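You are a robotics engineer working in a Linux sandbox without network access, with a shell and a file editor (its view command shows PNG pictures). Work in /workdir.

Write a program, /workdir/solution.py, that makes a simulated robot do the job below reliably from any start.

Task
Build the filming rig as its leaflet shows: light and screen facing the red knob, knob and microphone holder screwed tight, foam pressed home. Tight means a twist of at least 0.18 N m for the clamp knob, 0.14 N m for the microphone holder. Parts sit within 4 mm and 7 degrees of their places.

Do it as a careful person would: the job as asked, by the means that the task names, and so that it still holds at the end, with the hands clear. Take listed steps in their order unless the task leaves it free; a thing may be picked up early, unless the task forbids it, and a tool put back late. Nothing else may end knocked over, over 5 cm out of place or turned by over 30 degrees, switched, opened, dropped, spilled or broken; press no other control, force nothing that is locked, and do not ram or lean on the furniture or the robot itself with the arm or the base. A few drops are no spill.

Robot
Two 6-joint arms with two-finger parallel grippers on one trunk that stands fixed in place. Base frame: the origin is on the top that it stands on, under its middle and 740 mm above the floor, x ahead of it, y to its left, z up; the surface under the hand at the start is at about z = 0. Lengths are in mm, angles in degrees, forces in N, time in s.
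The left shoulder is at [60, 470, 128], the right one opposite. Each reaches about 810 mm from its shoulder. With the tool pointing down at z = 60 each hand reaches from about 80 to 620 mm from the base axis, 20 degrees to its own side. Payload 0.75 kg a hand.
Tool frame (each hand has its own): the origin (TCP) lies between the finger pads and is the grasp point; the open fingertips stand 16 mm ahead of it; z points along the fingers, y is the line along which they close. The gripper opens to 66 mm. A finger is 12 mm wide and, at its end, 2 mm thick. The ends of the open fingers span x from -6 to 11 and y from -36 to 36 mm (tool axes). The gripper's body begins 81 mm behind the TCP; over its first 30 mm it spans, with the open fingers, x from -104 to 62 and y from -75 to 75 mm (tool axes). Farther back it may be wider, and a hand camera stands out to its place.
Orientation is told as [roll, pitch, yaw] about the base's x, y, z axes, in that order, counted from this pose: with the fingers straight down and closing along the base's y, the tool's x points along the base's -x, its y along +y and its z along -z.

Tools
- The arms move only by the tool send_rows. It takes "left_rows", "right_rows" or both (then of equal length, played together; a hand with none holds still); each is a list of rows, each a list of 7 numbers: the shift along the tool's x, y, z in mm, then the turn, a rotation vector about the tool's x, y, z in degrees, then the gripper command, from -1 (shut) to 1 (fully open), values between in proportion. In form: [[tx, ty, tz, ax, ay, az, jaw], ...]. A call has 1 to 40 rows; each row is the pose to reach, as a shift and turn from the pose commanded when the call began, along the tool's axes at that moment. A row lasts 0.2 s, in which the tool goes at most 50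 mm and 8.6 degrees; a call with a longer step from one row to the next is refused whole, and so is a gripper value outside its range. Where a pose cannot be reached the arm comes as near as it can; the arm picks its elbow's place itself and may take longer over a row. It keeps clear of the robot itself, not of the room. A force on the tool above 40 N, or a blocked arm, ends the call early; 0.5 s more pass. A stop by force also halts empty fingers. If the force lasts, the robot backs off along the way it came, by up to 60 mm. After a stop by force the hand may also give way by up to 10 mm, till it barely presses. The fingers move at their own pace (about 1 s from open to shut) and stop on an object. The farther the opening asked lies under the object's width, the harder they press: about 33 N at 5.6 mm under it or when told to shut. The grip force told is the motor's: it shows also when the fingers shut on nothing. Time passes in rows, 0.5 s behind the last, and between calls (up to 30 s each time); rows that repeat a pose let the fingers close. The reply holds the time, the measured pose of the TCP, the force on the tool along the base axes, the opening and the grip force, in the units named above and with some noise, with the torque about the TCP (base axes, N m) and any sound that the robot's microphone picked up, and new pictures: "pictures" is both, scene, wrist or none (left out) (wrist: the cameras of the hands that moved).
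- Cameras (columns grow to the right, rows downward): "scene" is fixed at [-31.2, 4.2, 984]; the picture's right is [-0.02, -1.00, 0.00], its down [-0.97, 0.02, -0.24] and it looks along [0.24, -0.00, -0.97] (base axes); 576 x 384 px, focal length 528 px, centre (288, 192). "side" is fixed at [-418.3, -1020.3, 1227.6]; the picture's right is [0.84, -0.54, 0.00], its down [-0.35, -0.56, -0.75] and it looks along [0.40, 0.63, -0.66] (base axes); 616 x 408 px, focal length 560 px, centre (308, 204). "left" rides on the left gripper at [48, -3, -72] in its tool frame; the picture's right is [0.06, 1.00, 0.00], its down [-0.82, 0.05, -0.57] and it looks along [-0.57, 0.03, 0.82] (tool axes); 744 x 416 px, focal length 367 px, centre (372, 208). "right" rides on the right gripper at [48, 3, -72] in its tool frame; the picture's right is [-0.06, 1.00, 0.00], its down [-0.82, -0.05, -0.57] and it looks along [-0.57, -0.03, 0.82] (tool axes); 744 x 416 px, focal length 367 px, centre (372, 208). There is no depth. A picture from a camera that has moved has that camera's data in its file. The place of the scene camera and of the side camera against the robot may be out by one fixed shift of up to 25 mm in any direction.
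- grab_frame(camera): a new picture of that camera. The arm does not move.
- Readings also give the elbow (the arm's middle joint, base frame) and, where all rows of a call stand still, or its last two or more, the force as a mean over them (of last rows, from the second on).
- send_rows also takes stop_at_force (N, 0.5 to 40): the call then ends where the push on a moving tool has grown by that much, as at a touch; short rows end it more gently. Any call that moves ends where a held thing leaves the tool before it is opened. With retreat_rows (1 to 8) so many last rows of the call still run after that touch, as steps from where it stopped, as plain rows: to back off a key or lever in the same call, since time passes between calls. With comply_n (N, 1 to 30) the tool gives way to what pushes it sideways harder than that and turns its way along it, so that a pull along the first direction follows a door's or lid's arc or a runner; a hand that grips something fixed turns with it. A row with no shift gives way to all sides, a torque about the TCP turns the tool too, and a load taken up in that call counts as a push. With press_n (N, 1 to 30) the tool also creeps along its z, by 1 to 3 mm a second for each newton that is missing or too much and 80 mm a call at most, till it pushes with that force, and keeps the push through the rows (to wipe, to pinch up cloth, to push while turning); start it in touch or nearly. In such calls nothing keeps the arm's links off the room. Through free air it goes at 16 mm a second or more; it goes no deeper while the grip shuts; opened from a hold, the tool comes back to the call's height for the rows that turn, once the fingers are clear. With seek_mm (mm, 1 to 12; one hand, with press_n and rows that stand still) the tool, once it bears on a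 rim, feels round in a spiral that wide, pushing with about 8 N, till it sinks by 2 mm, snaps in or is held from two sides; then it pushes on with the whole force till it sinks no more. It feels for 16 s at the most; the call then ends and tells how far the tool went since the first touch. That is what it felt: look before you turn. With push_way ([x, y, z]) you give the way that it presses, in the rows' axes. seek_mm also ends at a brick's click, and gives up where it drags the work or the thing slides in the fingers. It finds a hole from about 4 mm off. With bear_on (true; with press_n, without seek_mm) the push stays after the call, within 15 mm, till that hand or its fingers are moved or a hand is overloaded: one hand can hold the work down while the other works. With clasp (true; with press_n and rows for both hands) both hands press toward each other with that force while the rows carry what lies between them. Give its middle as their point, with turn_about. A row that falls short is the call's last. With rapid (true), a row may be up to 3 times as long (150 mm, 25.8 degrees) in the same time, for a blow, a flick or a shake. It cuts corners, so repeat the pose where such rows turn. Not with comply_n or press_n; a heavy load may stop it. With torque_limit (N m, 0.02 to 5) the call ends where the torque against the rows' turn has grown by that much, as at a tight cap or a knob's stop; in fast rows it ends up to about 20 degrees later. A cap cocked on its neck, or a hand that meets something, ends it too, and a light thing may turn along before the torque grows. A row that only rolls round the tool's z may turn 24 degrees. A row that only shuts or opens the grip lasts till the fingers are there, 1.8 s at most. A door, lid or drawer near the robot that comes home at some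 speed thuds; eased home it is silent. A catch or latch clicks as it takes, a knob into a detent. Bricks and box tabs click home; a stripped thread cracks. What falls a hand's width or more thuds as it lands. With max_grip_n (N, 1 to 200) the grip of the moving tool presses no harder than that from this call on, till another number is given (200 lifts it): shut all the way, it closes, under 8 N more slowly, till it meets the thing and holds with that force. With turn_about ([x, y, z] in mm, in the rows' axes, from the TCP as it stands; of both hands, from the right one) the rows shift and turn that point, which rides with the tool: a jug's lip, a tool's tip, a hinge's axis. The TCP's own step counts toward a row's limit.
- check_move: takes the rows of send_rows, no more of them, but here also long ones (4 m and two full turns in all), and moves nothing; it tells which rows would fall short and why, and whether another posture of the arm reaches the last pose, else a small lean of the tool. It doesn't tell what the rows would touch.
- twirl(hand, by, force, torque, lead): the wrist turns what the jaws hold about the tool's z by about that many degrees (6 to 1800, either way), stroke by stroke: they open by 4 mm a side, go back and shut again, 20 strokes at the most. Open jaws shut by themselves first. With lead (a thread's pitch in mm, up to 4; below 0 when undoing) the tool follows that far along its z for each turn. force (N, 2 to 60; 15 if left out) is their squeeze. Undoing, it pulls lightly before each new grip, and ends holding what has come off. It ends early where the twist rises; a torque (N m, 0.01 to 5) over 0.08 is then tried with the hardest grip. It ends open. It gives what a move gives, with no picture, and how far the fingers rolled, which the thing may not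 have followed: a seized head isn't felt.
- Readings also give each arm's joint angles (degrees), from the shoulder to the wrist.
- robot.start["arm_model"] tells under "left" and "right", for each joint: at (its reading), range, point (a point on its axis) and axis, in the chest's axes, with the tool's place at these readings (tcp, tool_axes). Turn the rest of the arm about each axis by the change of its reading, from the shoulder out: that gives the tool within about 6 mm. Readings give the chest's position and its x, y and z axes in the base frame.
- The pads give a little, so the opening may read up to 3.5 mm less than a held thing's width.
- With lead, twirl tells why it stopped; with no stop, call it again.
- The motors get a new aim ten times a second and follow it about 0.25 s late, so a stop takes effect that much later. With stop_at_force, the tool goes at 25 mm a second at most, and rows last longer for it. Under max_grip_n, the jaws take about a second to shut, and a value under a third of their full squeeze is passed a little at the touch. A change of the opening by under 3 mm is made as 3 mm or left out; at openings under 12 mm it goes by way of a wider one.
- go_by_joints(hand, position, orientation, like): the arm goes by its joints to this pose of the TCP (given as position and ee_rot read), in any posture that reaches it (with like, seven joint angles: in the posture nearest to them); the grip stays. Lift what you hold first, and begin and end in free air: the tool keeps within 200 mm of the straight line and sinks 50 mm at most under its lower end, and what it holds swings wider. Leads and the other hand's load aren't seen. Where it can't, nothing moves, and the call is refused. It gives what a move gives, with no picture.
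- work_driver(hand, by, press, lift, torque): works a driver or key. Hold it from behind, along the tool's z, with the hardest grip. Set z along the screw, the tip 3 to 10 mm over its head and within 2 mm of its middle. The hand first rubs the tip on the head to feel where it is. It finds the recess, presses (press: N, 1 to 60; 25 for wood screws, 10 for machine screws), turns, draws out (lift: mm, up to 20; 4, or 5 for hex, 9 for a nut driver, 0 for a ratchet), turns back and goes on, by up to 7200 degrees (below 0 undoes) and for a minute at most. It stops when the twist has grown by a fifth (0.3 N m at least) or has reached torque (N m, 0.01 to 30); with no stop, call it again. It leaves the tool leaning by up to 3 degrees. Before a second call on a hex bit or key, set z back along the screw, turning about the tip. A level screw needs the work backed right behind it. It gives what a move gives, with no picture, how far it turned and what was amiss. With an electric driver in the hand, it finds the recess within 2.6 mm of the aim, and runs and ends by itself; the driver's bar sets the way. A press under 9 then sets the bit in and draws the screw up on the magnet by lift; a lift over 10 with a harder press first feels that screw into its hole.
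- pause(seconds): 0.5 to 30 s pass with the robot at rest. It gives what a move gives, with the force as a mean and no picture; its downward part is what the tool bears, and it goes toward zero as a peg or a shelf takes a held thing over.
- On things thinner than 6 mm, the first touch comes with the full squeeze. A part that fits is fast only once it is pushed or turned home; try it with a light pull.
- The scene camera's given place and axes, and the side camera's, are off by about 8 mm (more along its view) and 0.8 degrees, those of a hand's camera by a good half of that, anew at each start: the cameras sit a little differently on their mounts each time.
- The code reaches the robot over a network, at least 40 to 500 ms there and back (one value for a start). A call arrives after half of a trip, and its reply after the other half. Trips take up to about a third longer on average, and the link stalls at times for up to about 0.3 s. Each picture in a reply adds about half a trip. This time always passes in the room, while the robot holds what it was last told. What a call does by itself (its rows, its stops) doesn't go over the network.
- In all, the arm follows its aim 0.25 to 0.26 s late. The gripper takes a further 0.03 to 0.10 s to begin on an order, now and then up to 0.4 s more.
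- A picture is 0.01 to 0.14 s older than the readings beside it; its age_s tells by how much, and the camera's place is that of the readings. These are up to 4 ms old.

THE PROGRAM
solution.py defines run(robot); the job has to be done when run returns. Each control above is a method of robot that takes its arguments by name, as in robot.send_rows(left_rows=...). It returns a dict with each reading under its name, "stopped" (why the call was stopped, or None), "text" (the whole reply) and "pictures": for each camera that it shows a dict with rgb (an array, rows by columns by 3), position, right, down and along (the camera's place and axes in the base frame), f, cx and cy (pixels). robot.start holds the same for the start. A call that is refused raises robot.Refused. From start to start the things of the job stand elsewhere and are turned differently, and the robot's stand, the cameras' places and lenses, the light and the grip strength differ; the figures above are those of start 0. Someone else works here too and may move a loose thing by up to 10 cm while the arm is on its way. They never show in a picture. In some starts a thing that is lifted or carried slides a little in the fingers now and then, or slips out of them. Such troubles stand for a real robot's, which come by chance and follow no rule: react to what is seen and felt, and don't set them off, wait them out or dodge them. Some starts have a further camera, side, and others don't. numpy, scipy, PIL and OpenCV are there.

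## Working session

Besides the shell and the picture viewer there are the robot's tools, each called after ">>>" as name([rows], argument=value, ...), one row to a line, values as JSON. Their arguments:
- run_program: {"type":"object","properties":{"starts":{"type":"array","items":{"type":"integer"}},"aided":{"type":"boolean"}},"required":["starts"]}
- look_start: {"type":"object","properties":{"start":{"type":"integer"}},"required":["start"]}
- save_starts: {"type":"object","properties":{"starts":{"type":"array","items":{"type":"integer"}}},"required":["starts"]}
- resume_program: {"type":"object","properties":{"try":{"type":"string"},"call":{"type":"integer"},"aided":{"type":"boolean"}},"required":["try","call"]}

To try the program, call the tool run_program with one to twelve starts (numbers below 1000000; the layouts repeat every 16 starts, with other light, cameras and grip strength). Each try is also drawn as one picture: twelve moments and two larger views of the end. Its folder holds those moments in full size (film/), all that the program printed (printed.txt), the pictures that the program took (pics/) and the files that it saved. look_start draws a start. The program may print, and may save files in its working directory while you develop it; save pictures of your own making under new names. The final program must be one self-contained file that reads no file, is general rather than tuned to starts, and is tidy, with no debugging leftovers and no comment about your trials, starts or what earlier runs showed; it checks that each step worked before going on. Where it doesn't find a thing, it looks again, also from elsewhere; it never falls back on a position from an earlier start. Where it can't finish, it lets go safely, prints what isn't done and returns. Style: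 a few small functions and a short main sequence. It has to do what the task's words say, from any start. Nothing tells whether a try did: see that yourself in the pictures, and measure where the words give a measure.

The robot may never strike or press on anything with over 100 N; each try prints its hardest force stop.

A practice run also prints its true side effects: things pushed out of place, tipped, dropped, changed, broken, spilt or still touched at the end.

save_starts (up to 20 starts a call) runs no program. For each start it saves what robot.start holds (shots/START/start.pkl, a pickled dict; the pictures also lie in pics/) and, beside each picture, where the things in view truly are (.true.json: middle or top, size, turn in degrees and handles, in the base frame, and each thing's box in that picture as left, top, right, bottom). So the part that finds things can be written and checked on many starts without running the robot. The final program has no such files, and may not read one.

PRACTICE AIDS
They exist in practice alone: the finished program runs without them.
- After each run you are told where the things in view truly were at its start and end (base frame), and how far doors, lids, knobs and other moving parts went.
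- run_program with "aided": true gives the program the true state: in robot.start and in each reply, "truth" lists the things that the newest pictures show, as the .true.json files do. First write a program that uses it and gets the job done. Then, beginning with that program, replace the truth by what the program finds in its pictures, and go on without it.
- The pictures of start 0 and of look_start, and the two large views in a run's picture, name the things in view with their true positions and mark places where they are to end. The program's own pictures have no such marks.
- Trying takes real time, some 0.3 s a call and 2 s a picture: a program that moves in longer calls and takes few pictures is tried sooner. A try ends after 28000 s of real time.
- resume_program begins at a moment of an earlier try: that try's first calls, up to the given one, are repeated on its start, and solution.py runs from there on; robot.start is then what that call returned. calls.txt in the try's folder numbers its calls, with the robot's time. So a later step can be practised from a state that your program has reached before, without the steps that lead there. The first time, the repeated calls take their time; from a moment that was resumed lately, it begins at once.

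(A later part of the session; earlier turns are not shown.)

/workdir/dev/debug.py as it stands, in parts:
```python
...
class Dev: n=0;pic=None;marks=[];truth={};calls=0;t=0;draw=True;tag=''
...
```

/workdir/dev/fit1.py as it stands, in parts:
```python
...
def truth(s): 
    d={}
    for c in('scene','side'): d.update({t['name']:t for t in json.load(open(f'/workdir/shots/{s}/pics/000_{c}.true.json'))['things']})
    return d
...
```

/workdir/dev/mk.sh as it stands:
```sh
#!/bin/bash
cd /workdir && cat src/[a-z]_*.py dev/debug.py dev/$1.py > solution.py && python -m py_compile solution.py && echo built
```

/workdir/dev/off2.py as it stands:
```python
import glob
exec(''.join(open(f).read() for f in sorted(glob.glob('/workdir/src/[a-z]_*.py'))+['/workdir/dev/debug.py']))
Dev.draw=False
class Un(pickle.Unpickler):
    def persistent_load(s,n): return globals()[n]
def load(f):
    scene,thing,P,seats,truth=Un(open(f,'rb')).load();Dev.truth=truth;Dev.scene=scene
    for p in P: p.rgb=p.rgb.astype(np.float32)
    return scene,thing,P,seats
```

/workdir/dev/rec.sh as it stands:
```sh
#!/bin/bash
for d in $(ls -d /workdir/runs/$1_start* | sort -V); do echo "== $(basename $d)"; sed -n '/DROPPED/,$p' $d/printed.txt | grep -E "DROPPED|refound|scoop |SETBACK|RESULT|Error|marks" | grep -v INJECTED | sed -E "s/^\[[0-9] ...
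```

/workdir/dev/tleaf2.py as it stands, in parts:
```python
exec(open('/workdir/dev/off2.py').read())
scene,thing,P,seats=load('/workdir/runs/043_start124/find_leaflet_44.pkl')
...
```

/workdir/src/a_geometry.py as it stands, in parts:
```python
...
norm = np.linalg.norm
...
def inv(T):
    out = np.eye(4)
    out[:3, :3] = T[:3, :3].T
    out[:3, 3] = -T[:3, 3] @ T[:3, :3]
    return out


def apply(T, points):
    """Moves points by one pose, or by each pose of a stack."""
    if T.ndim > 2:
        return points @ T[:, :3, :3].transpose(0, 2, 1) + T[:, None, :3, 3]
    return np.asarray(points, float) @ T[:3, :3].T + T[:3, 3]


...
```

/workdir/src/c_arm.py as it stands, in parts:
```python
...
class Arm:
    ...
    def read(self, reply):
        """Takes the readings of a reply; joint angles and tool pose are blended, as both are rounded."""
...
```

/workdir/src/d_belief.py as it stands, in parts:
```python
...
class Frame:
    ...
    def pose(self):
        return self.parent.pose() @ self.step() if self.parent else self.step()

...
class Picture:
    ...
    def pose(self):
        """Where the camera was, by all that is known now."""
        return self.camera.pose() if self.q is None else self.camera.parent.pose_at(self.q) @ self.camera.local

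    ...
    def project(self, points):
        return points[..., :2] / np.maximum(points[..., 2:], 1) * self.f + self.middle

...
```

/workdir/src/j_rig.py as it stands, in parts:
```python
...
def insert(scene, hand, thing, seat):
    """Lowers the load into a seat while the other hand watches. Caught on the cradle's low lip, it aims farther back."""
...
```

```bash
cd /workdir && sed -i "s/^DUMP=.*/DUMP=();LAST='foam';SKIP=();DROP={'post','ring','microphone','foam'}/" dev/r3.py && tail -1 dev/r3.py && dev/mk.sh r3
```

```text
DUMP=();LAST='foam';SKIP=();DROP={'post','ring','microphone','foam'}
built
```

>>> run_program(starts=[130,135,138,141], aided=true)

```text
start 130: the program ran to its end; ended at 3010 s after 1096 calls; force stops 0; side effects: none; picture: runs/047_start130/film.png
truly, at the start (base frame, mm): filming rig base middle [212.0, -42.0, 22.0], turned -2.0 degrees; square post middle [261.0, 107.0, 60.0], turned -83.0 degrees; ring light middle [384.0, 172.0, 104.0], turned -83.0 degrees; phone cradle middle [439.0, -15.0, 17.0], turned -10.0 degrees; phone middle [320.0, 164.0, 47.0], turned -83.0 degrees; microphone middle [198.0, 269.0, 45.0], turned 75.0 degrees; clamp knob middle [402.0, -123.0, 13.0], turned 176.0 degrees; microphone holder middle [423.0, -282.0, 14.0], turned 118.0 degrees; foam cover middle [246.0, -198.0, 21.0], turned 3.0 degrees; parts board middle [320.0, 164.0, 20.0], turned -83.0 degrees; leaflet middle [618.0, -152.0, 133.0], turned -88.0 degrees
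truly, at the end (base frame, mm): filming rig base middle [212.0, -43.0, 22.0], turned -2.0 degrees; square post middle [258.0, 95.0, 82.0], turned -85.0 degrees; ring light middle [229.0, 606.0, 11.0], turned -29.0 degrees; phone cradle middle [182.0, -71.0, 33.0], turned -2.0 degrees; phone middle [185.0, -43.0, 57.0], turned -2.0 degrees; microphone middle [305.0, -46.0, 101.0], turned -46.0 degrees; clamp knob middle [180.0, -94.0, 35.0], turned 1.0 degrees; microphone holder middle [304.0, -46.0, 48.0], turned -59.0 degrees; foam cover middle [305.0, -46.0, 139.0], turned -179.0 degrees
truly, parts that move: pink mailer right inner wall turns from 90 (shut) to 0 (open) degrees: 0 at the start, 0 to 0 on the way, 0 at the end; pink mailer right lid wing turns from 90 (shut) to 0 (open) degrees: 0 at the start, 0 to 0 on the way, 0 at the end; pink mailer lid turns from 90 (shut) to 0 (open) degrees: -0 at the start, -0 to -0 on the way, -0 at the end; pink mailer tuck flap turns from 90 (shut) to 0 (open) degrees: -0 at the start, -0 to -0 on the way, -0 at the end

start 135: the program ran to its end; ended at 5214 s after 1835 calls; force stops 0; side effects: rig lamp was dropped, not set down; picture: runs/047_start135/film.png
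truly, at the start (base frame, mm): filming rig base middle [234.0, -30.0, 22.0], turned 176.0 degrees; square post middle [364.0, 168.0, 60.0], turned -69.0 degrees; ring light middle [468.0, 260.0, 104.0], turned -69.0 degrees; phone cradle middle [305.0, -421.0, 17.0], turned 46.0 degrees; phone middle [407.0, 237.0, 47.0], turned -69.0 degrees; microphone middle [229.0, 204.0, 45.0], turned 3.0 degrees; clamp knob middle [109.0, -256.0, 13.0], turned 178.0 degrees; microphone holder middle [385.0, -171.0, 14.0], turned -50.0 degrees; foam cover middle [415.0, -312.0, 21.0], turned -145.0 degrees; leaflet middle [601.0, -125.0, 133.0], turned -92.0 degrees; parts board middle [407.0, 237.0, 20.0], turned -69.0 degrees
truly, at the end (base frame, mm): filming rig base middle [234.0, -28.0, 22.0], turned 178.0 degrees; square post middle [399.0, 187.0, 40.0], turned -61.0 degrees; ring light middle [252.0, -5.0, 64.0], turned -138.0 degrees; phone cradle middle [265.0, 0.0, 33.0], turned 178.0 degrees; phone middle [261.0, 4.0, 51.0], turned 170.0 degrees; microphone middle [168.0, 91.0, 15.0], turned -68.0 degrees; clamp knob middle [266.0, 23.0, 35.0], turned -58.0 degrees; microphone holder middle [355.0, -208.0, 14.0], turned 147.0 degrees; foam cover middle [197.0, -82.0, 37.0], turned -46.0 degrees; parts board middle [407.0, 237.0, 20.0], turned -69.0 degrees; label feeder middle [260.0, 808.0, 38.0], turned -90.0 degrees
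truly, parts that move: pink mailer right inner wall turns from 90 (shut) to 0 (open) degrees: 0 at the start, 0 to 0 on the way, 0 at the end; pink mailer right outer wall turns from 90 (shut) to 0 (open) degrees: 0 at the start, 0 to 0 on the way, 0 at the end; pink mailer right front ear turns from 90 (shut) to 0 (open) degrees: -0 at the start, -0 to -0 on the way, -0 at the end; pink mailer right lid wing turns from 90 (shut) to 0 (open) degrees: 0 at the start, 0 to 0 on the way, 0 at the end; pink mailer right wall top turns from 90 (shut) to 0 (open) degrees: 0 at the start, 0 to 0 on the way, 0 at the end

start 138: the program ran to its end; ended at 2039 s after 747 calls; force stops 0; side effects: none; picture: runs/047_start138/film.png
truly, at the start (base frame, mm): filming rig base middle [288.0, -129.0, 22.0], turned -31.0 degrees; square post middle [279.0, 87.0, 60.0], turned -61.0 degrees; ring light middle [369.0, 193.0, 104.0], turned -61.0 degrees; phone cradle middle [276.0, -388.0, 17.0], turned -66.0 degrees; phone middle [312.0, 162.0, 47.0], turned -61.0 degrees; microphone middle [532.0, 236.0, 45.0], turned 21.0 degrees; clamp knob middle [473.0, -86.0, 13.0], turned -141.0 degrees; microphone holder middle [365.0, -473.0, 14.0], turned 65.0 degrees; foam cover middle [433.0, -310.0, 21.0], turned -63.0 degrees; parts board middle [312.0, 162.0, 20.0], turned -61.0 degrees; leaflet middle [631.0, -183.0, 133.0], turned -89.0 degrees
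truly, at the end (base frame, mm): filming rig base middle [288.0, -129.0, 22.0], turned -31.0 degrees; square post middle [287.0, -72.0, 64.0], turned -31.0 degrees; ring light middle [287.0, -72.0, 175.0], turned -31.0 degrees; phone cradle middle [247.0, -139.0, 33.0], turned -31.0 degrees; phone middle [260.0, -114.0, 57.0], turned -31.0 degrees; microphone middle [367.0, -176.0, 101.0], turned 57.0 degrees; clamp knob middle [235.0, -158.0, 35.0], turned -58.0 degrees; microphone holder middle [367.0, -176.0, 48.0], turned 153.0 degrees; foam cover middle [367.0, -176.0, 139.0], turned 45.0 degrees

start 141: the program ran to its end; ended at 2586 s after 1031 calls; force stops 1, the hardest at 40 N; side effects: none; picture: runs/047_start141/film.png
truly, at the start (base frame, mm): filming rig base middle [233.0, -62.0, 22.0], turned 91.0 degrees; square post middle [97.0, 180.0, 60.0], turned -94.0 degrees; ring light middle [231.0, 221.0, 104.0], turned -94.0 degrees; phone cradle middle [180.0, -275.0, 17.0], turned -19.0 degrees; phone middle [166.0, 225.0, 47.0], turned -94.0 degrees; microphone middle [58.0, 117.0, 45.0], turned -148.0 degrees; clamp knob middle [261.0, -232.0, 13.0], turned 56.0 degrees; microphone holder middle [39.0, -215.0, 14.0], turned 70.0 degrees; foam cover middle [100.0, -320.0, 21.0], turned 176.0 degrees; leaflet middle [451.0, -204.0, 133.0], turned -96.0 degrees; parts board middle [166.0, 225.0, 20.0], turned -94.0 degrees
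truly, at the end (base frame, mm): filming rig base middle [232.0, -61.0, 22.0], turned 92.0 degrees; square post middle [118.0, 221.0, 33.0], turned 86.0 degrees; ring light middle [283.0, 559.0, 65.0], turned 90.0 degrees; phone cradle middle [261.0, -89.0, 33.0], turned 92.0 degrees; phone middle [232.0, -91.0, 57.0], turned 91.0 degrees; microphone middle [230.0, 31.0, 101.0], turned -97.0 degrees; clamp knob middle [285.0, -89.0, 35.0], turned 124.0 degrees; microphone holder middle [229.0, 31.0, 48.0], turned 165.0 degrees; foam cover middle [230.0, 31.0, 139.0], turned 21.0 degrees; leaflet middle [451.0, -204.0, 133.0], turned -96.0 degrees; parts board middle [165.0, 225.0, 20.0], turned -94.0 degrees; label feeder middle [160.0, 808.0, 38.0], turned -90.0 degrees
```

```bash
cd /workdir; W=150 N=26 dev/rec.sh 047
```

```text
== 047_start130
DROPPED {'square post', 'centre': [258, 95, 82], 'yaw': -85, 'tilt': 0, 'foot_top_z': [34, 129]}
refound False [424.75 172.8    7.8 ] [-1.  0.  0.] [258, 95, 82]
SETBACK the post can't be brought to its place from where it seems to be
refound False [426.8 171.5   7.8] [-1.  0.  0.] [258, 95, 82]
SETBACK the post can't be brought to its place from where it seems to be
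refound True [660.54 600.17   7.54] [-1.   -0.02 -0.03] [258, 95, 82]
SETBACK the post isn't where it was
refound True [427.51 169.06   4.8 ] [-1.   -0.03  0.04] [258, 95, 82]
SETBACK the post can't be brought to its place from where it seems to be
refound True [663.85 599.79   7.82] [-1.    0.02  0.02] [258, 95, 82]
SETBACK the post isn't where it was
refound True [427.15 170.25   5.95] [-0.99 -0.13 -0.04] [258, 95, 82]
SETBACK the post can't be brought to its place from where it seems to be
refound False [426.7  163.15   7.8 ] [-1.  0.  0.] [258, 95, 82]
SETBACK the post can't be brought to its place from where it seems to be
RESULT post False
DROPPED {'ring light', 'centre': [318, 607, 65], 'yaw': -85, 'tilt': 56, 'foot_top_z': [-44, 173]}
marks [0, 0]
refound False [568.02 574.85  57.81] [0.49 0.49 0.73] [318, 607, 65]
SETBACK the ring isn't where it was
marks [0, 0]
refound True [ 604.62 -293.61   57.74] [0.48 0.49 0.73] [318, 607, 65]
SETBACK the ring can't be brought to its place from where it seems to be
marks [1, -1]
refound True [321.08 586.09  84.83] [-0.   -0.01  1.  ] [318, 607, 65]
SETBACK the left hand stopped in row 3 (left hand): the held thing left the tool; the commanded pose is now the measured one
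[1092 3002s] RESULT foam True
== 047_start135
DROPPED {'square post', 'centre': [390, 183, 61], 'yaw': -63, 'tilt': 50, 'foot_top_z': [24, 99]}
refound True [ 303.9  -125.03   15.03] [-0.69  0.72  0.08] [390, 183, 61]
SETBACK the post isn't where it was
refound True [-156.53  472.97    6.91] [-1.    0.    0.02] [390, 183, 61]
SETBACK the post isn't where it was
refound True [ 307.53 -127.28   15.71] [-0.83  0.55  0.13] [390, 183, 61]
SETBACK the post isn't where it was
refound True [-158.14  475.91    7.38] [-1.   -0.01  0.04] [390, 183, 61]
SETBACK the post isn't where it was
refound True [ 307.08 -116.64   16.51] [-0.79  0.61  0.1 ] [390, 183, 61]
SETBACK the post isn't where it was
RESULT post False
DROPPED {'ring light', 'centre': [468, 274, 201], 'yaw': -65, 'tilt': 6, 'foot_top_z': [110, 293]}
SETBACK the ring isn't where it was
marks [-7, 7]
refound True [172.89 296.47  10.62] [-0.   -1.   -0.02] [172, 297, 11]
SETBACK the ring isn't where it was
marks [1, -1]
refound True [242.87 644.06  10.81] [-0.02  1.   -0.01] [228, 645, 11]
SETBACK the ring isn't where it was
marks [0, 0]
refound False [588.37  30.54  57.81] [0.49 0.49 0.73] [479, 413, 17]
SETBACK the ring can't be brought to its place from where it seems to be
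marks [-8, 8]
refound True [478.38 412.33  17.53] [ 0.09  1.   -0.02] [479, 413, 17]
RESULT ring False
[1819 5175s] RESULT foam False
== 047_start138
DROPPED {'square post', 'centre': [323, 29, 16], 'yaw': 119, 'tilt': 99, 'foot_top_z': [0, 32]}
refound True [324.87  25.84  15.29] [-0.99 -0.03  0.16] [323, 29, 16]
RESULT post True
DROPPED {'ring light', 'centre': [369, 193, 104], 'yaw': -59, 'tilt': 0, 'foot_top_z': [18, 189]}
marks [17, -21]
refound True [372.95 188.26 102.61] [-0. -0.  1.] [369, 193, 104]
RESULT ring True
RESULT phone True
DROPPED {'microphone', 'centre': [522, 227, 45], 'yaw': 26, 'tilt': 0, 'foot_top_z': [0, 89]}
refound True [525.82 221.51  45.01] [ 0. -0.  1.] [522, 227, 45]
RESULT microphone True
DROPPED {'foam cover', 'centre': [431, -308, 21], 'yaw': -89, 'tilt': 0, 'foot_top_z': [0, 42]}
refound True [ 433.27 -312.61   20.85] [-0.  0.  1.] [431, -308, 21]
RESULT foam True
[743 2026s] RESULT foam True
== 047_start141
DROPPED {'square post', 'centre': [118, 221, 33], 'yaw': 86, 'tilt': 106, 'foot_top_z': [12, 55]}
refound False [ 364.93 -365.53   -2.97] [0.71 0.71 0.06] [118, 221, 33]
SETBACK the post can't be brought to its place from where it seems to be
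refound True [-165.65 -304.47    7.74] [-1.    0.04 -0.02] [118, 221, 33]
SETBACK the post isn't where it was
refound True [160.26 468.45  -3.05] [0.71 0.71 0.02] [118, 221, 33]
SETBACK the post can't be brought to its place from where it seems to be
refound True [-151.9   358.42   -3.01] [0.69 0.72 0.05] [118, 221, 33]
SETBACK the post can't be brought to its place from where it seems to be
refound False [158.5  470.25  -2.97] [0.71 0.71 0.06] [118, 221, 33]
refound False [-154.15  -29.7     7.8 ] [-1.  0.  0.] [118, 221, 33]
SETBACK the right hand stopped in row 7 (right hand): the force on the tool passed its limit at 40 N (the readings are from after the stop); the comma
SETBACK the post isn't where it was
refound True [160.38 469.15  -3.1 ] [0.71 0.71 0.03] [118, 221, 33]
SETBACK the post can't be brought to its place from where it seems to be
RESULT post False
DROPPED {'ring light', 'centre': [231, 220, 104], 'yaw': -95, 'tilt': 0, 'foot_top_z': [18, 189]}
marks [13, -23]
refound True [235.68 215.57 103.24] [-0. -0.  1.] [231, 220, 104]
SETBACK the base isn't where it was
refound True [237.2  -65.3   21.68] [0. 0. 1.] [232, -61, 22]
SETBACK the base isn't where it was
refound True [237.21 -65.2   21.71] [0. 0. 1.] [232, -61, 22]
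SETBACK the left hand can't reach that far
SETBACK the left hand can't reach that far
SETBACK the left hand can't reach that far
[1027 2576s] RESULT foam True
```

```bash
cd /workdir && grep -H -A4 "left the tool" runs/0[23][0-9]_*/printed.txt runs/040_*/printed.txt | grep -E "STOP" | cut -c1-150 | head -30; for f in $(grep -l "STOP.*left the tool" runs/03[3-9]_*/printed.txt runs/040_*/printed.txt); do echo == $f; grep -E "CHECKPOINT|gripped|lifted|STOP.*left the tool|refound" $f | grep -B2 -A1 "left the tool" | cut -c1-130; done; ls runs/047*/find_* | wc -l; ls runs/04[1-7]*/find_* | sed 's/.*find_//; s/_.*//' | sort | uniq -c
```

```text
runs/022_start0/printed.txt:[761 1303s] STOP send_rows stopped in row 1 (right hand): the held thing left the tool; the commanded pose is now the meas
runs/025_start1/printed.txt:[555 1152s] STOP send_rows stopped in row 2 (right hand): the held thing left the tool; the commanded pose is now the meas
runs/025_start2/printed.txt:[509 1142s] STOP send_rows stopped in row 2 (right hand): the held thing left the tool; the commanded pose is now the meas
runs/025_start4/printed.txt:[598 1278s] STOP send_rows stopped in row 2 (right hand): the held thing left the tool; the commanded pose is now the meas
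runs/026_start3/printed.txt:[586 1286s] STOP send_rows stopped in row 2 (right hand): the held thing left the tool; the commanded pose is now the meas
runs/031_start10/printed.txt:[565 1323s] STOP send_rows stopped in row 2 (right hand): the held thing left the tool; the commanded pose is now the mea
runs/031_start10/printed.txt:[566 1324s] STOP send_rows stopped in row 3 (right hand): the held thing left the tool; the commanded pose is now the mea
runs/031_start10/printed.txt:[567 1326s] STOP send_rows stopped in row 2 (right hand): the held thing left the tool; the commanded pose is now the mea
runs/031_start10/printed.txt:[568 1327s] STOP send_rows stopped in row 3 (right hand): the held thing left the tool; the commanded pose is now the mea
runs/031_start10/printed.txt:[589 1380s] STOP send_rows stopped in row 2 (right hand): the held thing left the tool; the commanded pose is now the mea
runs/031_start6/printed.txt:[543 1194s] STOP send_rows stopped in row 2 (right hand): the held thing left the tool; the commanded pose is now the meas
runs/031_start7/printed.txt:[209 522s] STOP send_rows stopped in row 1 (left hand): the held thing left the tool; the commanded pose is now the measur
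runs/031_start7/printed.txt:[703 1435s] STOP send_rows stopped in row 2 (right hand): the held thing left the tool; the commanded pose is now the meas
runs/031_start9/printed.txt:[515 1128s] STOP send_rows stopped in row 2 (right hand): the held thing left the tool; the commanded pose is now the meas
runs/033_start28/printed.txt:[1113 2282s] STOP send_rows stopped in row 2 (right hand): the held thing left the tool; the commanded pose is now the me
runs/033_start28/printed.txt:[1114 2283s] STOP send_rows stopped in row 2 (right hand): the held thing left the tool; the commanded pose is now the me
runs/037_start20/printed.txt:[380 887s] STOP send_rows stopped in row 8 (left hand): the held thing left the tool; the commanded pose is now the measu
runs/038_start25/printed.txt:[247 643s] STOP send_rows stopped in row 7 (right hand): the held thing left the tool; the commanded pose is now the meas
runs/038_start35/printed.txt:[244 603s] STOP send_rows stopped in row 8 (left hand): the held thing left the tool; the commanded pose is now the measu
runs/038_start47/printed.txt:[598 1240s] STOP send_rows stopped in row 2 (right hand): the held thing left the tool; the commanded pose is now the mea
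runs/039_start17/printed.txt:[727 1769s] STOP send_rows stopped in row 7 (right hand): the held thing left the tool; the commanded pose is now the mea
runs/039_start24/printed.txt:[745 1744s] STOP send_rows stopped in row 2 (right hand): the held thing left the tool; the commanded pose is now the mea
runs/040_start101/printed.txt:[415 1083s] STOP send_rows stopped in row 6 (left hand): the held thing left the tool; the commanded pose is now the mea
runs/040_start105/printed.txt:[551 1196s] STOP send_rows stopped in row 3 (right hand): the held thing left the tool; the commanded pose is now the me
runs/040_start47/printed.txt:[563 1226s] STOP send_rows stopped in row 2 (right hand): the held thing left the tool; the commanded pose is now the mea
runs/040_start97/printed.txt:[526 1272s] STOP send_rows stopped in row 2 (right hand): the held thing left the tool; the commanded pose is now the mea
runs/040_start98/printed.txt:[423 1022s] STOP send_rows stopped in row 7 (right hand): the held thing left the tool; the commanded pose is now the mea
== runs/033_start28/printed.txt
[1073 2206s] lifted [ 0.8  -0.15 -1.3  -0.95 -0.97 -0.11] 24.8
[1105 2258s] CHECKPOINT foam
[1113 2282s] STOP send_rows stopped in row 2 (right hand): the held thing left the tool; the commanded pose is now the measured on
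[1113 2282s] gripped foam 33.3 42 4.3
[1114 2283s] STOP send_rows stopped in row 2 (right hand): the held thing left the tool; the commanded pose is now the measured on
[1167 2386s] CHECKPOINT end
== runs/037_start20/printed.txt
[371 863s] CHECKPOINT post
[379 884s] gripped post 15.0 16 21.6
[380 887s] STOP send_rows stopped in row 8 (left hand): the held thing left the tool; the commanded pose is now the measured one
[412 974s] gripped post 15.0 16 22.1
== runs/038_start25/printed.txt
[235 612s] CHECKPOINT holder
[246 641s] gripped holder 28.2 29 27.9
[247 643s] STOP send_rows stopped in row 7 (right hand): the held thing left the tool; the commanded pose is now the measured one
[272 707s] gripped holder 27.9 29 27.8
== runs/038_start35/printed.txt
[234 577s] CHECKPOINT holder
[243 601s] gripped holder 27.9 29 32.9
[244 603s] STOP send_rows stopped in row 8 (left hand): the held thing left the tool; the commanded pose is now the measured one
[276 684s] gripped holder 27.6 29 33.0
== runs/038_start47/printed.txt
[558 1169s] lifted [ 0.51 -0.07 -0.87 -0.28 -0.84 -0.03] 24.6
[590 1219s] CHECKPOINT foam
[598 1240s] STOP send_rows stopped in row 2 (right hand): the held thing left the tool; the commanded pose is now the measured one
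[598 1240s] gripped foam 23.5 42 23.6
== runs/039_start17/printed.txt
[692 1666s] gripped microphone 24.7 26 32.7
[726 1766s] gripped microphone 24.7 26 33.3
[727 1769s] STOP send_rows stopped in row 7 (right hand): the held thing left the tool; the commanded pose is now the measured one
[756 1852s] gripped microphone 24.7 26 33.2
== runs/039_start24/printed.txt
[702 1660s] lifted [ 1.26 -0.05 -1.16  0.1   0.2   0.23] 24.8
[736 1718s] CHECKPOINT foam
[745 1744s] STOP send_rows stopped in row 2 (right hand): the held thing left the tool; the commanded pose is now the measured one
[745 1744s] gripped foam 23.4 42 23.8
== runs/040_start101/printed.txt
[412 1077s] gripped phone 8.4 9 33.4
[414 1080s] lifted [-0.82  0.08 -1.04 -0.04 -0.24 -0.16] 8.4
[415 1083s] STOP send_rows stopped in row 6 (left hand): the held thing left the tool; the commanded pose is now the measured one
[912 2722s] CHECKPOINT end
== runs/040_start105/printed.txt
[541 1172s] CHECKPOINT foam
[550 1195s] gripped foam 25.7 42 23.2
[551 1196s] STOP send_rows stopped in row 3 (right hand): the held thing left the tool; the commanded pose is now the measured one
[598 1273s] CHECKPOINT end
== runs/040_start47/printed.txt
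[523 1153s] lifted [-0.16  0.07 -0.41  0.47 -0.89  0.11] 24.6
[555 1204s] CHECKPOINT foam
[563 1226s] STOP send_rows stopped in row 2 (right hand): the held thing left the tool; the commanded pose is now the measured one
[563 1226s] gripped foam 23.2 42 23.5
== runs/040_start97/printed.txt
[489 1190s] lifted [-0.08 -0.13 -0.73 -0.46 -1.68  0.48] 24.7
[518 1248s] CHECKPOINT foam
[526 1272s] STOP send_rows stopped in row 2 (right hand): the held thing left the tool; the commanded pose is now the measured one
[526 1272s] gripped foam 23.7 42 23.7
== runs/040_start98/printed.txt
[414 998s] CHECKPOINT phone
[422 1020s] gripped phone 8.7 9 20.7
[423 1022s] STOP send_rows stopped in row 7 (right hand): the held thing left the tool; the commanded pose is now the measured one
[452 1100s] gripped phone 8.7 9 21.1
77
      4 cradle
      5 foam
     12 holder
      3 knob
      4 leaflet
     15 microphone
     16 phone
     30 post
     17 ring
```

```bash
cd /workdir && cat dev/mont.py; for s in 130 135 141; do echo == $s; sed -n '/DROPPED/,/SETBACK the/p' runs/047_start$s/printed.txt | cut -c1-120 | head -42; done
```

```text
import sys,cv2,numpy as np
# usage: mont.py out cols scale rot files...
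out,cols,scale,rot=sys.argv[1],int(sys.argv[2]),float(sys.argv[3]),int(sys.argv[4])
ims=[]
for f in sys.argv[5:]:
    crop=None
    if '@' in f:
        f,c=f.split('@');crop=[int(x) for x in c.split(',')]
    im=cv2.imread(f)
    if crop: im=im[crop[1]:crop[3],crop[0]:crop[2]]
    if rot: im=im[::-1,::-1]
    im=cv2.resize(im,None,fx=scale,fy=scale,interpolation=cv2.INTER_CUBIC if scale>1 else cv2.INTER_AREA)
    cv2.putText(im,'/'.join(f.split('/')[-1:])[:-4],(3,14),0,0.5,(0,255,255),1)
    ims.append(im)
h=max(i.shape[0] for i in ims);w=max(i.shape[1] for i in ims)
ims=[np.pad(i,((0,h-i.shape[0]),(0,w-i.shape[1]),(0,0))) for i in ims]
while len(ims)%cols: ims.append(ims[0]*0)
cv2.imwrite('/workdir/view/'+out+'.png',np.vstack([np.hstack(ims[i:i+cols]) for i in range(0,len(ims),cols)]))
== 130
[342 820s] DROPPED {'name': 'square post', 'centre': [258.0, 95.0, 82.0], 'size': [16.0, 16.0, 95.0], 'yaw': -85.0, 'til
[343 821s] CHECKPOINT post
Setback: INJECTED post gap 0.0.
[343 821s] SETBACK INJECTED post gap 0.0
  pic 81 left base 0.98/181 crad 1.00/18 hold 0.94/132 boar 0.92/336 ring 0.92/311 phon 0.97/112 micr 0.92/124
  pic 82 left base 0.96/232 crad 0.96/149 knob 0.93/16 hold 0.85/24 boar 0.80/283 ring 0.94/380 phon 0.97/76 foam 1.00/2
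  pic 83 left base 0.88/230 crad 0.85/226 knob 0.96/47 hold 0.95/21 boar 0.82/350 ring 0.94/310 phon 1.00/70 micr 0.98/1
  pic 84 right base 0.99/311 crad 0.96/329 knob 0.98/73 hold 0.89/102 boar 0.69/317 phon 1.00/17 micr 0.97/103
  pic 85 right base 0.95/221 crad 0.90/160 knob 0.99/70 hold 0.98/93 boar 0.85/299 ring 0.97/68 phon 0.94/31 micr 0.96/7
  pic 86 right base 0.99/214 crad 0.96/82 hold 0.84/109 boar 0.85/291 ring 0.93/362 phon 0.94/64 micr 0.96/78
[366 880s]     seat post [186.79   7.61  15.3 ] [-4.67 -8.3   0.  ] 0.13
[366 880s]     seat post [264.75 108.39  12.  ] [ -2.87 -10.77   0.  ] 0.3
[366 880s]     spot post False [148.65 576.14   7.8 ] [-30.8   86.12  30.8 ] 0.15
[366 880s]     spot post False [530.94 586.05   7.8 ] [-104.12   37.86  104.12] 0.15
[366 880s]     spot post False [626.39  47.59   7.8 ] [ 0.75 90.   -0.75] 0.39
[366 880s]     spot post False [424.   176.45   7.8 ] [-75.16  65.29  75.16] 0.4
[366 880s]     spot post False [ -56.15 -186.4     7.8 ] [-73.42  66.52  73.42] 0.27
[366 880s]     spot post False [425.4  162.96   7.8 ] [-71.22  68.01  71.22] 0.33
[366 880s]     spot post False [ 586.36 -358.65   47.5 ] [ 0.    0.   75.96] 0.3
[366 880s]     spot post False [ 71.26 320.25  47.5 ] [ 0.    0.   69.96] 0.18
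[366 880s]     spot post False [ 540.05 -265.45   47.5 ] [ 0.    0.   72.36] 0.42
[366 880s]     spot post False [ 273.6  -551.34   47.5 ] [0.   0.   8.04] 0.05
[366 880s]     spot post False [ 262.1 -579.1   47.5] [ 0.  0. 75.] 0.04
[366 880s]     spot post False [ 132.3  -395.95   47.5 ] [ 0.    0.   65.04] 0.17
[366 880s]     spot post True [148.65 576.14   7.8 ] [-30.8   86.12  30.8 ] 0.15
[366 880s]     spot post True [530.94 586.05   7.8 ] [-104.12   37.86  104.12] 0.15
[366 880s]     spot post True [640.91  53.61 225.16] [ 6.66 29.5   0.44] 0.3
[366 880s]     spot post True [428.22 175.64  12.2 ] [-53.63  94.74 100.3 ] 0.35
[366 880s]     spot post True [ -56.15 -186.4     7.8 ] [-73.42  66.52  73.42] 0.27
[366 880s]     spot post True [430.14 158.25  13.13] [-51.59  96.24  97.77] 0.3
[366 880s]     spot post True [ 550.53 -344.04   -2.97] [ 75.59 -43.64  24.03] 0.16
[366 880s]     spot post True [ 47.12 337.55  26.54] [50.58 -4.41 75.21] 0.14
[366 880s]     spot post True [ 541.3  -279.06   47.65] [ 1.18  2.37 57.59] 0.29
[366 880s]     spot post True [ 240.46 -614.76   -2.97] [ 80.71 -35.43  34.06] 0.09
[366 880s]     spot post True [ 240.71 -655.92   -2.97] [ 76.61 -42.12  25.95] 0.1
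[366 880s]     spot post True [ 128.92 -458.93   26.54] [49.3  -8.07 67.15] 0.33
[366 880s] find post 0.42 [ 540.05 -265.45    0.  ] [ 0.    0.   72.36]
  pic 89 left base 0.95/194 crad 0.89/154 knob 1.00/32 hold 0.94/64 boar 0.89/388 ring 0.90/258 phon 0.99/92 micr 0.96/7
  pic 90 left base 0.99/190 crad 0.89/242 knob 0.99/48 boar 0.81/349 ring 0.93/405 phon 0.90/74 micr 0.97/99 foam 1.00/3
  pic 91 left base 0.85/182 crad 0.94/14 boar 0.89/395 ring 0.92/330 phon 0.98/75 micr 0.96/85
  pic 92 left base 0.99/261 crad 0.95/236 knob 1.00/48 hold 0.91/73 boar 0.84/303 ring 0.95/233 phon 0.99/59 foam 1.00/2
  pic 93 left base 0.94/204 crad 0.82/145 knob 1.00/31 hold 0.95/65 boar 0.88/128 ring 0.95/145 phon 1.00/41 foam 1.00/2
== 135
[562 1740s] DROPPED {'name': 'square post', 'centre': [390.0, 183.0, 61.0], 'size': [16.0, 16.0, 95.0], 'yaw': -63.0, 't
[563 1741s] CHECKPOINT post
Setback: INJECTED post gap 0.0.
[563 1741s] SETBACK INJECTED post gap 0.0
  pic 183 left base 0.85/162 boar 0.80/356 ring 0.85/206 phon 0.06/87 micr 0.97/106
  pic 184 left base 1.00/166 crad 0.95/245 knob 0.96/67 boar 0.85/374 ring 0.94/273 phon 0.81/64 micr 0.97/40
  pic 185 left base 0.95/130 crad 0.96/158 knob 1.00/46 boar 0.84/454 ring 0.98/317 phon 0.74/94 micr 0.95/104 foam 1.00
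  pic 186 right base 1.00/106 boar 0.82/274 ring 0.92/183 phon 0.61/51 micr 1.00/20
  pic 187 right base 0.99/155 crad 0.93/262 knob 0.94/64 boar 0.84/343 phon 0.87/45 micr 1.00/14
  pic 188 right base 1.00/34 boar 0.89/324 ring 0.94/389 phon 0.75/72 micr 0.97/16
[586 1805s]     seat post [259.48 -81.93  15.3 ] [-5.43  2.74  0.  ] 0.13
[586 1805s]     seat post [366.7  166.78  12.  ] [25.58 14.92  0.  ] 0.18
[586 1805s]     spot post False [509.1 252.8   7.8] [-85.88  56.8   85.88] 0.33
[586 1805s]     spot post False [ 306.75 -132.05    7.8 ] [-4.71 89.91  4.71] 0.45
[586 1805s]     spot post False [ 306.7  -132.05    7.8 ] [-4.71 89.91  4.71] 0.44
[586 1805s]     spot post False [717.11 143.06   7.8 ] [-64.84  72.01  64.84] 0.42
[586 1805s]     spot post False [-57.45 366.1    7.8 ] [-68.22  69.96  68.22] 0.33
[586 1805s]     spot post False [ 622.99 -350.05    7.8 ] [-116.66   20.11  116.66] 0.29
[586 1805s]     spot post False [ 275.75 -590.75   47.5 ] [ 0.    0.   84.36] 0.07
[586 1805s]     spot post False [ 258.1  -595.95   47.5 ] [ 0.    0.   -9.36] 0.07
[586 1805s]     spot post False [ 339.95 -590.75   47.5 ] [0.   0.   7.56] 0.08
[586 1805s]     spot post False [512.3  252.85  59.5 ] [ 0.    0.   27.36] 0.18
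[586 1805s]     spot post False [-173.  -205.9   47.5] [0.   0.   5.04] 0.38
[586 1805s]     spot post False [ 137.55 -399.1    47.5 ] [ 0.    0.   78.36] 0.21
[586 1805s]     spot post True [518.48 245.77  12.9 ] [-65.7   94.22 110.45] 0.36
[586 1805s]     spot post True [ 306.75 -132.05    7.8 ] [-4.71 89.91  4.71] 0.45
[586 1805s]     spot post True [ 305.14 -130.86   13.98] [29.56 86.28 37.99] 0.49
[586 1805s]     spot post True [717.11 143.06   7.8 ] [-64.84  72.01  64.84] 0.42
[586 1805s]     spot post True [-58.26 356.45  23.92] [-61.92  44.64  67.52] 0.41
[586 1805s]     spot post True [ 625.8  -355.8    87.46] [-77.09 -59.05  65.72] 0.18
[586 1805s]     spot post True [ 319.87 -631.61   -2.97] [ 80.71 -35.43  34.06] 0.1
[586 1805s]     spot post True [ 233.   -632.64   -2.97] [ 83.99 -29.25  41.18] 0.11
[586 1805s]     spot post True [ 319.9  -631.7    -2.97] [ 81.61 -33.81  35.96] 0.1
[586 1805s]     spot post True [503.62 247.18  26.54] [ 42.48 -21.64  33.94] 0.28
[586 1805s]     spot post True [-173.09 -190.96   -2.97] [ 80.71 -35.43  34.06] 0.49
[586 1805s]     spot post True [ 151.87 -469.98   -2.97] [ 85.69 -25.68  45.15] 0.17
[586 1805s] find post 0.49 [ 257.84 -135.2    13.15] [29.56 86.28 37.99]
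  pic 183 left post 0.95/76
  pic 184 left post 0.72/68
  pic 185 left post 0.45/40
  pic 189 scene post 0.73/44
  pic 190 side post 0.79/29
== 141
[394 971s] DROPPED {'name': 'square post', 'centre': [118.0, 221.0, 33.0], 'size': [16.0, 16.0, 95.0], 'yaw': 86.0, 'til
[395 972s] CHECKPOINT post
Setback: INJECTED post gap 0.0.
[395 972s] SETBACK INJECTED post gap 0.0
  pic 104 left boar 0.94/335 phon 0.97/92 micr 0.89/134
  pic 105 left base 1.00/19 boar 0.86/307 ring 0.92/280 phon 0.98/47 micr 0.92/99
  pic 106 left base 1.00/66 boar 0.80/329 ring 0.97/192 phon 0.98/71 micr 0.93/93
  pic 107 right base 1.00/111 hold 0.54/64 boar 0.83/501 ring 0.75/151 phon 0.99/121 micr 0.97/133
  pic 108 right base 1.00/62 hold 0.76/89 boar 0.88/300 ring 0.86/162 phon 0.92/65 micr 0.91/107
  pic 109 right base 1.00/94 crad 0.82/66 hold 0.78/114 boar 0.83/317 ring 0.92/283 phon 0.95/73 micr 0.92/103
[417 1029s]     seat post [189.89 -93.86  15.3 ] [ 9.1  13.88  0.  ] 0.15
[417 1029s]     seat post [103.12 175.3   12.  ] [12.08 10.17  0.  ] 0.1
[417 1029s]     spot post False [-153.45  -80.95    7.8 ] [-69.99  68.83  69.99] 0.32
[417 1029s]     spot post False [-152.85 -124.05    7.8 ] [-69.28  69.28  69.28] 0.31
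[417 1029s]     spot post False [-152.85   42.75    7.8 ] [-69.28  69.28  69.28] 0.35
[417 1029s]     spot post False [-162.6  -332.35    7.8 ] [-75.86  64.79  75.86] 0.34
[417 1029s]     spot post False [-152.2   378.05    7.8 ] [-68.22  69.96  68.22] 0.3
[417 1029s]     spot post False [-152.2  115.5    7.8] [-69.28  69.28  69.28] 0.36
[417 1029s]     spot post False [ 268.75 -107.59   63.5 ] [0.   0.   7.44] 0.21
[417 1029s]     spot post False [236.35 223.75  59.5 ] [0.  0.  8.4] 0.23
[417 1029s]     spot post False [ 115.8  -397.56   47.5 ] [ 0.  0. 39.] 0.18
[417 1029s]     spot post False [  26.19 -387.9    47.5 ] [ 0.   0.  17.4] 0.17
[417 1029s]     spot post False [  74.81 -529.19   47.5 ] [ 0.    0.   17.64] 0.0
[417 1029s]     spot post False [124.95 207.25  59.5 ] [ 0.   0.  72.6] 0.12
[417 1029s]     spot post True [-153.45  -80.95    7.8 ] [-69.99  68.83  69.99] 0.32
[417 1029s]     spot post True [-152.85 -124.05    7.8 ] [-69.28  69.28  69.28] 0.31
[417 1029s]     spot post True [-152.85   42.75    7.8 ] [-69.28  69.28  69.28] 0.35
[417 1029s]     spot post True [-162.6  -332.35    7.8 ] [-75.86  64.79  75.86] 0.34
[417 1029s]     spot post True [-152.2   378.05    7.8 ] [-68.22  69.96  68.22] 0.3
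[417 1029s]     spot post True [-152.2  115.5    7.8] [-69.28  69.28  69.28] 0.36
[417 1029s]     spot post True [ 294.68 -156.54   48.18] [68.32  7.35  6.53] 0.23
[417 1029s]     spot post True [260.34 230.65 102.89] [-44.41  77.28  54.21] 0.07
[417 1029s]     spot post True [  30.1  -409.77   26.54] [ 30.4  -35.82  -8.83] 0.0
[417 1029s]     spot post True [  33.46 -451.62   -2.97] [ 88.48 -19.1   52.19] 0.0
[417 1029s]     spot post True [  45.92 -589.13   26.54] [ 39.13 -26.41  20.71] 0.16
[417 1029s]     spot post True [ 81.61 124.86  38.54] [ 33.18 -33.18   0.  ] 0.15
[417 1029s] find post 0.36 [-152.2   68.     7.8] [-69.28  69.28  69.28]
  pic 112 left base 0.94/191 crad 0.88/118 knob 1.00/32 hold 0.97/66 boar 0.83/260 ring 0.95/305 phon 0.96/47 foam 1.00/
  pic 113 left base 0.97/235 crad 0.95/76 hold 0.93/37 boar 0.98/160 ring 0.97/356 phon 0.95/84
  pic 114 left base 0.95/68 hold 0.94/78 boar 0.92/217 ring 0.96/394 micr 0.96/76
  pic 115 left base 0.98/252 crad 0.94/202 knob 0.98/47 hold 0.95/77 boar 0.93/238 ring 0.94/119 phon 1.00/35
  pic 116 left base 0.91/189 crad 0.88/127 knob 0.98/33 hold 0.98/71 boar 0.85/68 ring 0.95/177 micr 0.89/91 foam 1.00/2
```

```bash
cd /workdir && cat > /tmp/t4.py <<'E'
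import sys;sys.path.insert(0,'/workdir/dev')
exec(open('/workdir/dev/off2.py').read())
for f in sorted(glob.glob('/workdir/runs/04[1-7]*/find_*.pkl'),key=lambda f:(f.split('/')[3],int(f.split('_')[-1][:-4]))):
    try: scene,thing,P,seats=load(f)
    except Exception as e: print(f,'ERR');continue
    t=Dev.truth.get(thing.name,{})
    if len(P)<10 and thing.name!='leaflet': print(f[14:-4].replace('/find','').replace('start',''),len(P),[int(c) for c in t.get('centre')],t.get('tilt'),apply(thing.local,thing.middle).round().astype(int))
E
python /tmp/t4.py
```

```text
041_101_phone_439 8 [397, 188, 40] 90 [413 137  35]
042_112_knob_107 8 [264, -195, 13] 0 [ 275 -248   13]
042_119_cradle_65 5 [259, -508, 17] 0 [ 305 -425   17]
042_122_cradle_67 6 [347, -320, 17] 0 [ 275 -390   17]
042_124_cradle_83 2 [284, -207, 17] 0 [ 286 -209   17]
042_124_knob_120 2 [170, -260, 13] 0 [ 171 -261   13]
042_124_post_157 2 [372, 209, 60] 0 [ 681 -544    8]
042_124_ring_208 2 [511, 224, 104] 0 [  0  65 103]
042_124_ring_244 2 [511, 224, 104] 0 [515 225 103]
042_124_ring_256 2 [511, 224, 104] 0 [517 226  97]
042_124_phone_307 2 [448, 241, 47] 0 [ 0  0 47]
044_101_phone_335 7 [449, 215, 47] 0 [445 195  35]
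044_121_phone_318 6 [422, 265, 37] 52 [411 269  35]
044_121_phone_341 8 [422, 265, 37] 52 [357  74  17]
044_121_phone_359 6 [422, 265, 37] 52 [423 267  17]
044_121_phone_383 8 [422, 265, 37] 52 [361  72  17]
044_121_phone_401 6 [422, 265, 37] 52 [426 267  17]
044_121_phone_419 6 [422, 265, 37] 52 [424 273  14]
044_121_phone_468 6 [422, 265, 37] 52 [423 268  16]
044_124_phone_354 7 [472, 215, 38] 77 [454 233  35]
044_27_cradle_68 6 [215, -340, 17] 0 [ 216 -287   17]
044_27_phone_384 7 [423, 223, 47] 0 [435 229  35]
045_124_phone_353 7 [472, 215, 38] 77 [454 233  35]
046_121_phone_319 6 [422, 265, 37] 52 [411 269  35]
047_130_post_366 8 [258, 95, 82] 0 [249  74  48]
047_130_post_421 8 [258, 95, 82] 0 [425 173   8]
047_130_post_475 8 [258, 95, 82] 0 [427 172   8]
047_130_post_503 5 [258, 95, 82] 0 [540 607   9]
047_130_post_557 8 [258, 95, 82] 0 [427 169   5]
047_130_post_587 5 [258, 95, 82] 0 [656 586  10]
047_130_post_642 8 [258, 95, 82] 0 [427 170   6]
047_130_ring_710 8 [318, 607, 65] 56 [390 185  85]
047_130_ring_759 5 [318, 607, 65] 56 [568 575  58]
047_130_ring_773 5 [318, 607, 65] 56 [ 605 -294   58]
047_130_ring_795 5 [318, 607, 65] 56 [325 589  85]
047_130_ring_809 5 [318, 607, 65] 56 [ 607 -295   58]
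047_130_ring_832 5 [229, 606, 11] 91 [326 566  86]
047_130_phone_871 8 [320, 164, 47] 0 [ 0  0 47]
047_130_microphone_963 8 [199, 270, 45] 0 [205 273  44]
047_130_foam_1043 8 [254, -190, 21] 0 [ 260 -184   21]
047_135_holder_228 8 [290, -128, 14] 85 [ 388 -171   14]
047_135_holder_248 6 [290, -128, 14] 85 [ 526 -296   14]
047_135_holder_304 8 [290, -128, 14] 85 [527  52  11]
047_135_holder_357 8 [290, -128, 14] 85 [527  52  11]
047_135_holder_411 8 [290, -128, 14] 85 [531  56  11]
047_135_holder_467 8 [290, -128, 14] 85 [528  55  14]
047_135_holder_515 6 [290, -128, 14] 85 [ 526 -202   13]
047_135_post_549 8 [364, 167, 60] 0 [366 163  48]
047_135_post_586 8 [390, 183, 61] 50 [362 150  48]
047_135_post_620 8 [390, 183, 61] 50 [ 278 -141   15]
047_135_post_669 5 [390, 183, 61] 50 [-157  473    7]
047_135_post_707 8 [390, 183, 61] 50 [ 273 -127   17]
047_135_post_756 5 [390, 183, 61] 50 [-158  476    7]
047_135_ring_907 8 [172, 297, 11] 91 [-60  27 175]
047_135_ring_982 8 [228, 645, 11] 91 [-31 -17 160]
047_135_ring_1047 8 [479, 413, 17] 91 [ -1  66 103]
047_135_ring_1103 8 [479, 413, 17] 91 [588  31  58]
047_135_microphone_1273 7 [171, 87, 15] 83 [230 204  45]
047_135_microphone_1295 8 [171, 87, 15] 83 [525  43  14]
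047_135_microphone_1340 5 [171, 87, 15] 83 [ 533 -262   15]
047_135_microphone_1388 6 [171, 87, 15] 83 [ 531 -238   16]
047_135_microphone_1440 8 [171, 87, 15] 83 [ 531 -238   16]
047_135_microphone_1488 6 [171, 87, 15] 83 [ 532 -188   15]
047_135_microphone_1510 6 [171, 87, 15] 83 [ 365 -199   14]
047_135_foam_1570 5 [402, -261, 21] 169 [ 415 -309   21]
047_135_foam_1649 6 [385, -161, 26] 17 [-198  125  188]
047_138_post_372 8 [323, 29, 16] 99 [305  54  48]
047_138_ring_452 8 [369, 193, 104] 0 [374 191  85]
047_138_microphone_577 7 [522, 227, 45] 0 [513 205  44]
047_138_foam_693 5 [431, -308, 21] 0 [ 433 -309   21]
047_141_knob_109 8 [176, -285, 13] 0 [ 265 -237   13]
047_141_post_417 8 [118, 221, 33] 106 [ 92 154  48]
047_141_post_461 5 [118, 221, 33] 106 [ 365 -366   -3]
047_141_post_494 6 [118, 221, 33] 106 [-156 -318    3]
047_141_post_508 5 [118, 221, 33] 106 [160 468  -3]
047_141_post_528 6 [118, 221, 33] 106 [-152  358   -3]
047_141_post_600 8 [118, 221, 33] 106 [-155  -44    4]
047_141_ring_638 8 [231, 220, 104] 0 [242 231  85]
047_141_microphone_905 8 [62, 112, 45] 0 [ 69 104  44]
047_141_foam_981 6 [102, -317, 21] 0 [ 110 -315   21]
```

```bash
cd /workdir && sed -n '/CHECKPOINT holder/,/refound/p' runs/047_start135/printed.txt | grep -v True | cut -c1-130 | head -40; cat > /tmp/t5.py <<'E'
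import sys;sys.path.insert(0,'/workdir/dev')
exec(open('/workdir/dev/off2.py').read())
scene,thing,P,seats=load(sys.argv[1]);c=np.array(Dev.truth[thing.name]['centre']);ims=[]
for p in P:
    u,v=p.project(apply(inv(p.pose()),c));w=int(p.f/norm(apply(inv(p.pose()),c))*(thing.radius+50))
    im=cv2.getRectSubPix(p.rgb.astype(np.uint8),(2*w,2*w),(float(u),float(v)));ims.append(cv2.resize(im,(240,240),interpolation=cv2.INTER_CUBIC)[...,::-1])
while len(ims)%4: ims.append(ims[0]*0)
cv2.imwrite('/workdir/view/o.png',np.vstack([np.hstack(ims[i:i+4]) for i in range(0,len(ims),4)]))
E
python /tmp/t5.py runs/047_start135/find_holder_228.pkl
```

```text
[198 489s] CHECKPOINT holder
[198 489s] plan holder 16 24 [2.9] 2.91
[198 489s] leg right [  5.86   0.    57.85 155.88   0.   -90.  ] [145.87 -23.94  15.3 ]
  pic 55 right base 0.84/141 hold 0.10/160!19
  trials 0.00 0.00 0.11 0.00
Setback: the holder isn't where it was.
[202 502s] SETBACK the holder isn't where it was
  pic 56 left base 0.99/86 crad 0.76/136 knob 0.49/27
  pic 57 left base 0.99/209 crad 0.94/308 knob 1.00/61 foam 1.00/48
  pic 58 left base 0.95/252 foam 1.00/38
  pic 59 right base 0.97/31 foam 1.00/52
  pic 60 right base 0.94/203 crad 0.97/140 knob 1.00/34 boar 0.93/89 post 1.00/53 micr 0.98/61 foam 1.00/26
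  pic 61 right base 0.94/166 boar 0.99/131 post 0.96/57 ring 0.90/199 phon 0.99/50 foam 1.00/60
[228 579s]     seat holder [146.18 -24.13  17.3 ] [-9.63 -2.4   0.  ] 0.07
[228 579s]     spot holder False [ 662.98 -337.54   14.  ] [ 19.78  84.35 -21.22] 0.18
[228 579s]     spot holder False [ -76.42 -549.96   14.  ] [ 121.55    2.55 -130.35] 0.27
[228 579s]     spot holder False [  3.04 598.23  14.  ] [-90.74  46.59  97.3 ] 0.21
[228 579s]     spot holder False [ 525.86 -295.66   14.  ] [ 74.99  60.34 -80.42] 0.47
[228 579s]     spot holder False [510.37 197.55  14.  ] [ 67.35  65.67 -72.22] 0.17
[228 579s]     spot holder False [521.64  11.48  14.  ] [-66.33  66.33  71.13] 0.43
[228 579s]     spot holder False [421.83 183.57  44.  ] [0. 0. 0.] 0.22
[228 579s]     spot holder False [ -62.4  -556.19   32.  ] [0. 0. 0.] 0.14
[228 579s]     spot holder False [ 513.83 -311.63   32.  ] [0. 0. 0.] 0.19
[228 579s]     spot holder False [  93.06 -581.39   32.  ] [0. 0. 0.] 0.12
[228 579s]     spot holder False [  39.02 -364.22   32.  ] [0. 0. 0.] 0.23
[228 579s]     spot holder False [392.81 254.38  44.  ] [0. 0. 0.] 0.24
[228 579s]     spot holder False [527.65  66.82  32.  ] [  0. 180.   0.] 0.27
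[228 579s]     spot holder False [529.86  39.08  32.  ] [  0. 180.   0.] 0.25
[228 579s]     spot holder False [ 516.64 -244.61   32.  ] [  0. 180.   0.] 0.2
[228 579s]     spot holder False [394.83 300.05  44.  ] [  0. 180.   0.] 0.29
[228 579s]     spot holder False [ 10.13 -39.15  32.  ] [  0. 180.   0.] 0.16
[228 579s]     spot holder False [ 681.02 -351.77   32.  ] [  0. 180.   0.] 0.14
[228 579s] find holder 0.47 [ 532.7  -264.48   11.77] [ 74.99  60.34 -80.42]
  pic 58 left hold 0.85/23
  pic 61 right hold 0.90/15
  pic 63 side hold 0.47/28
```

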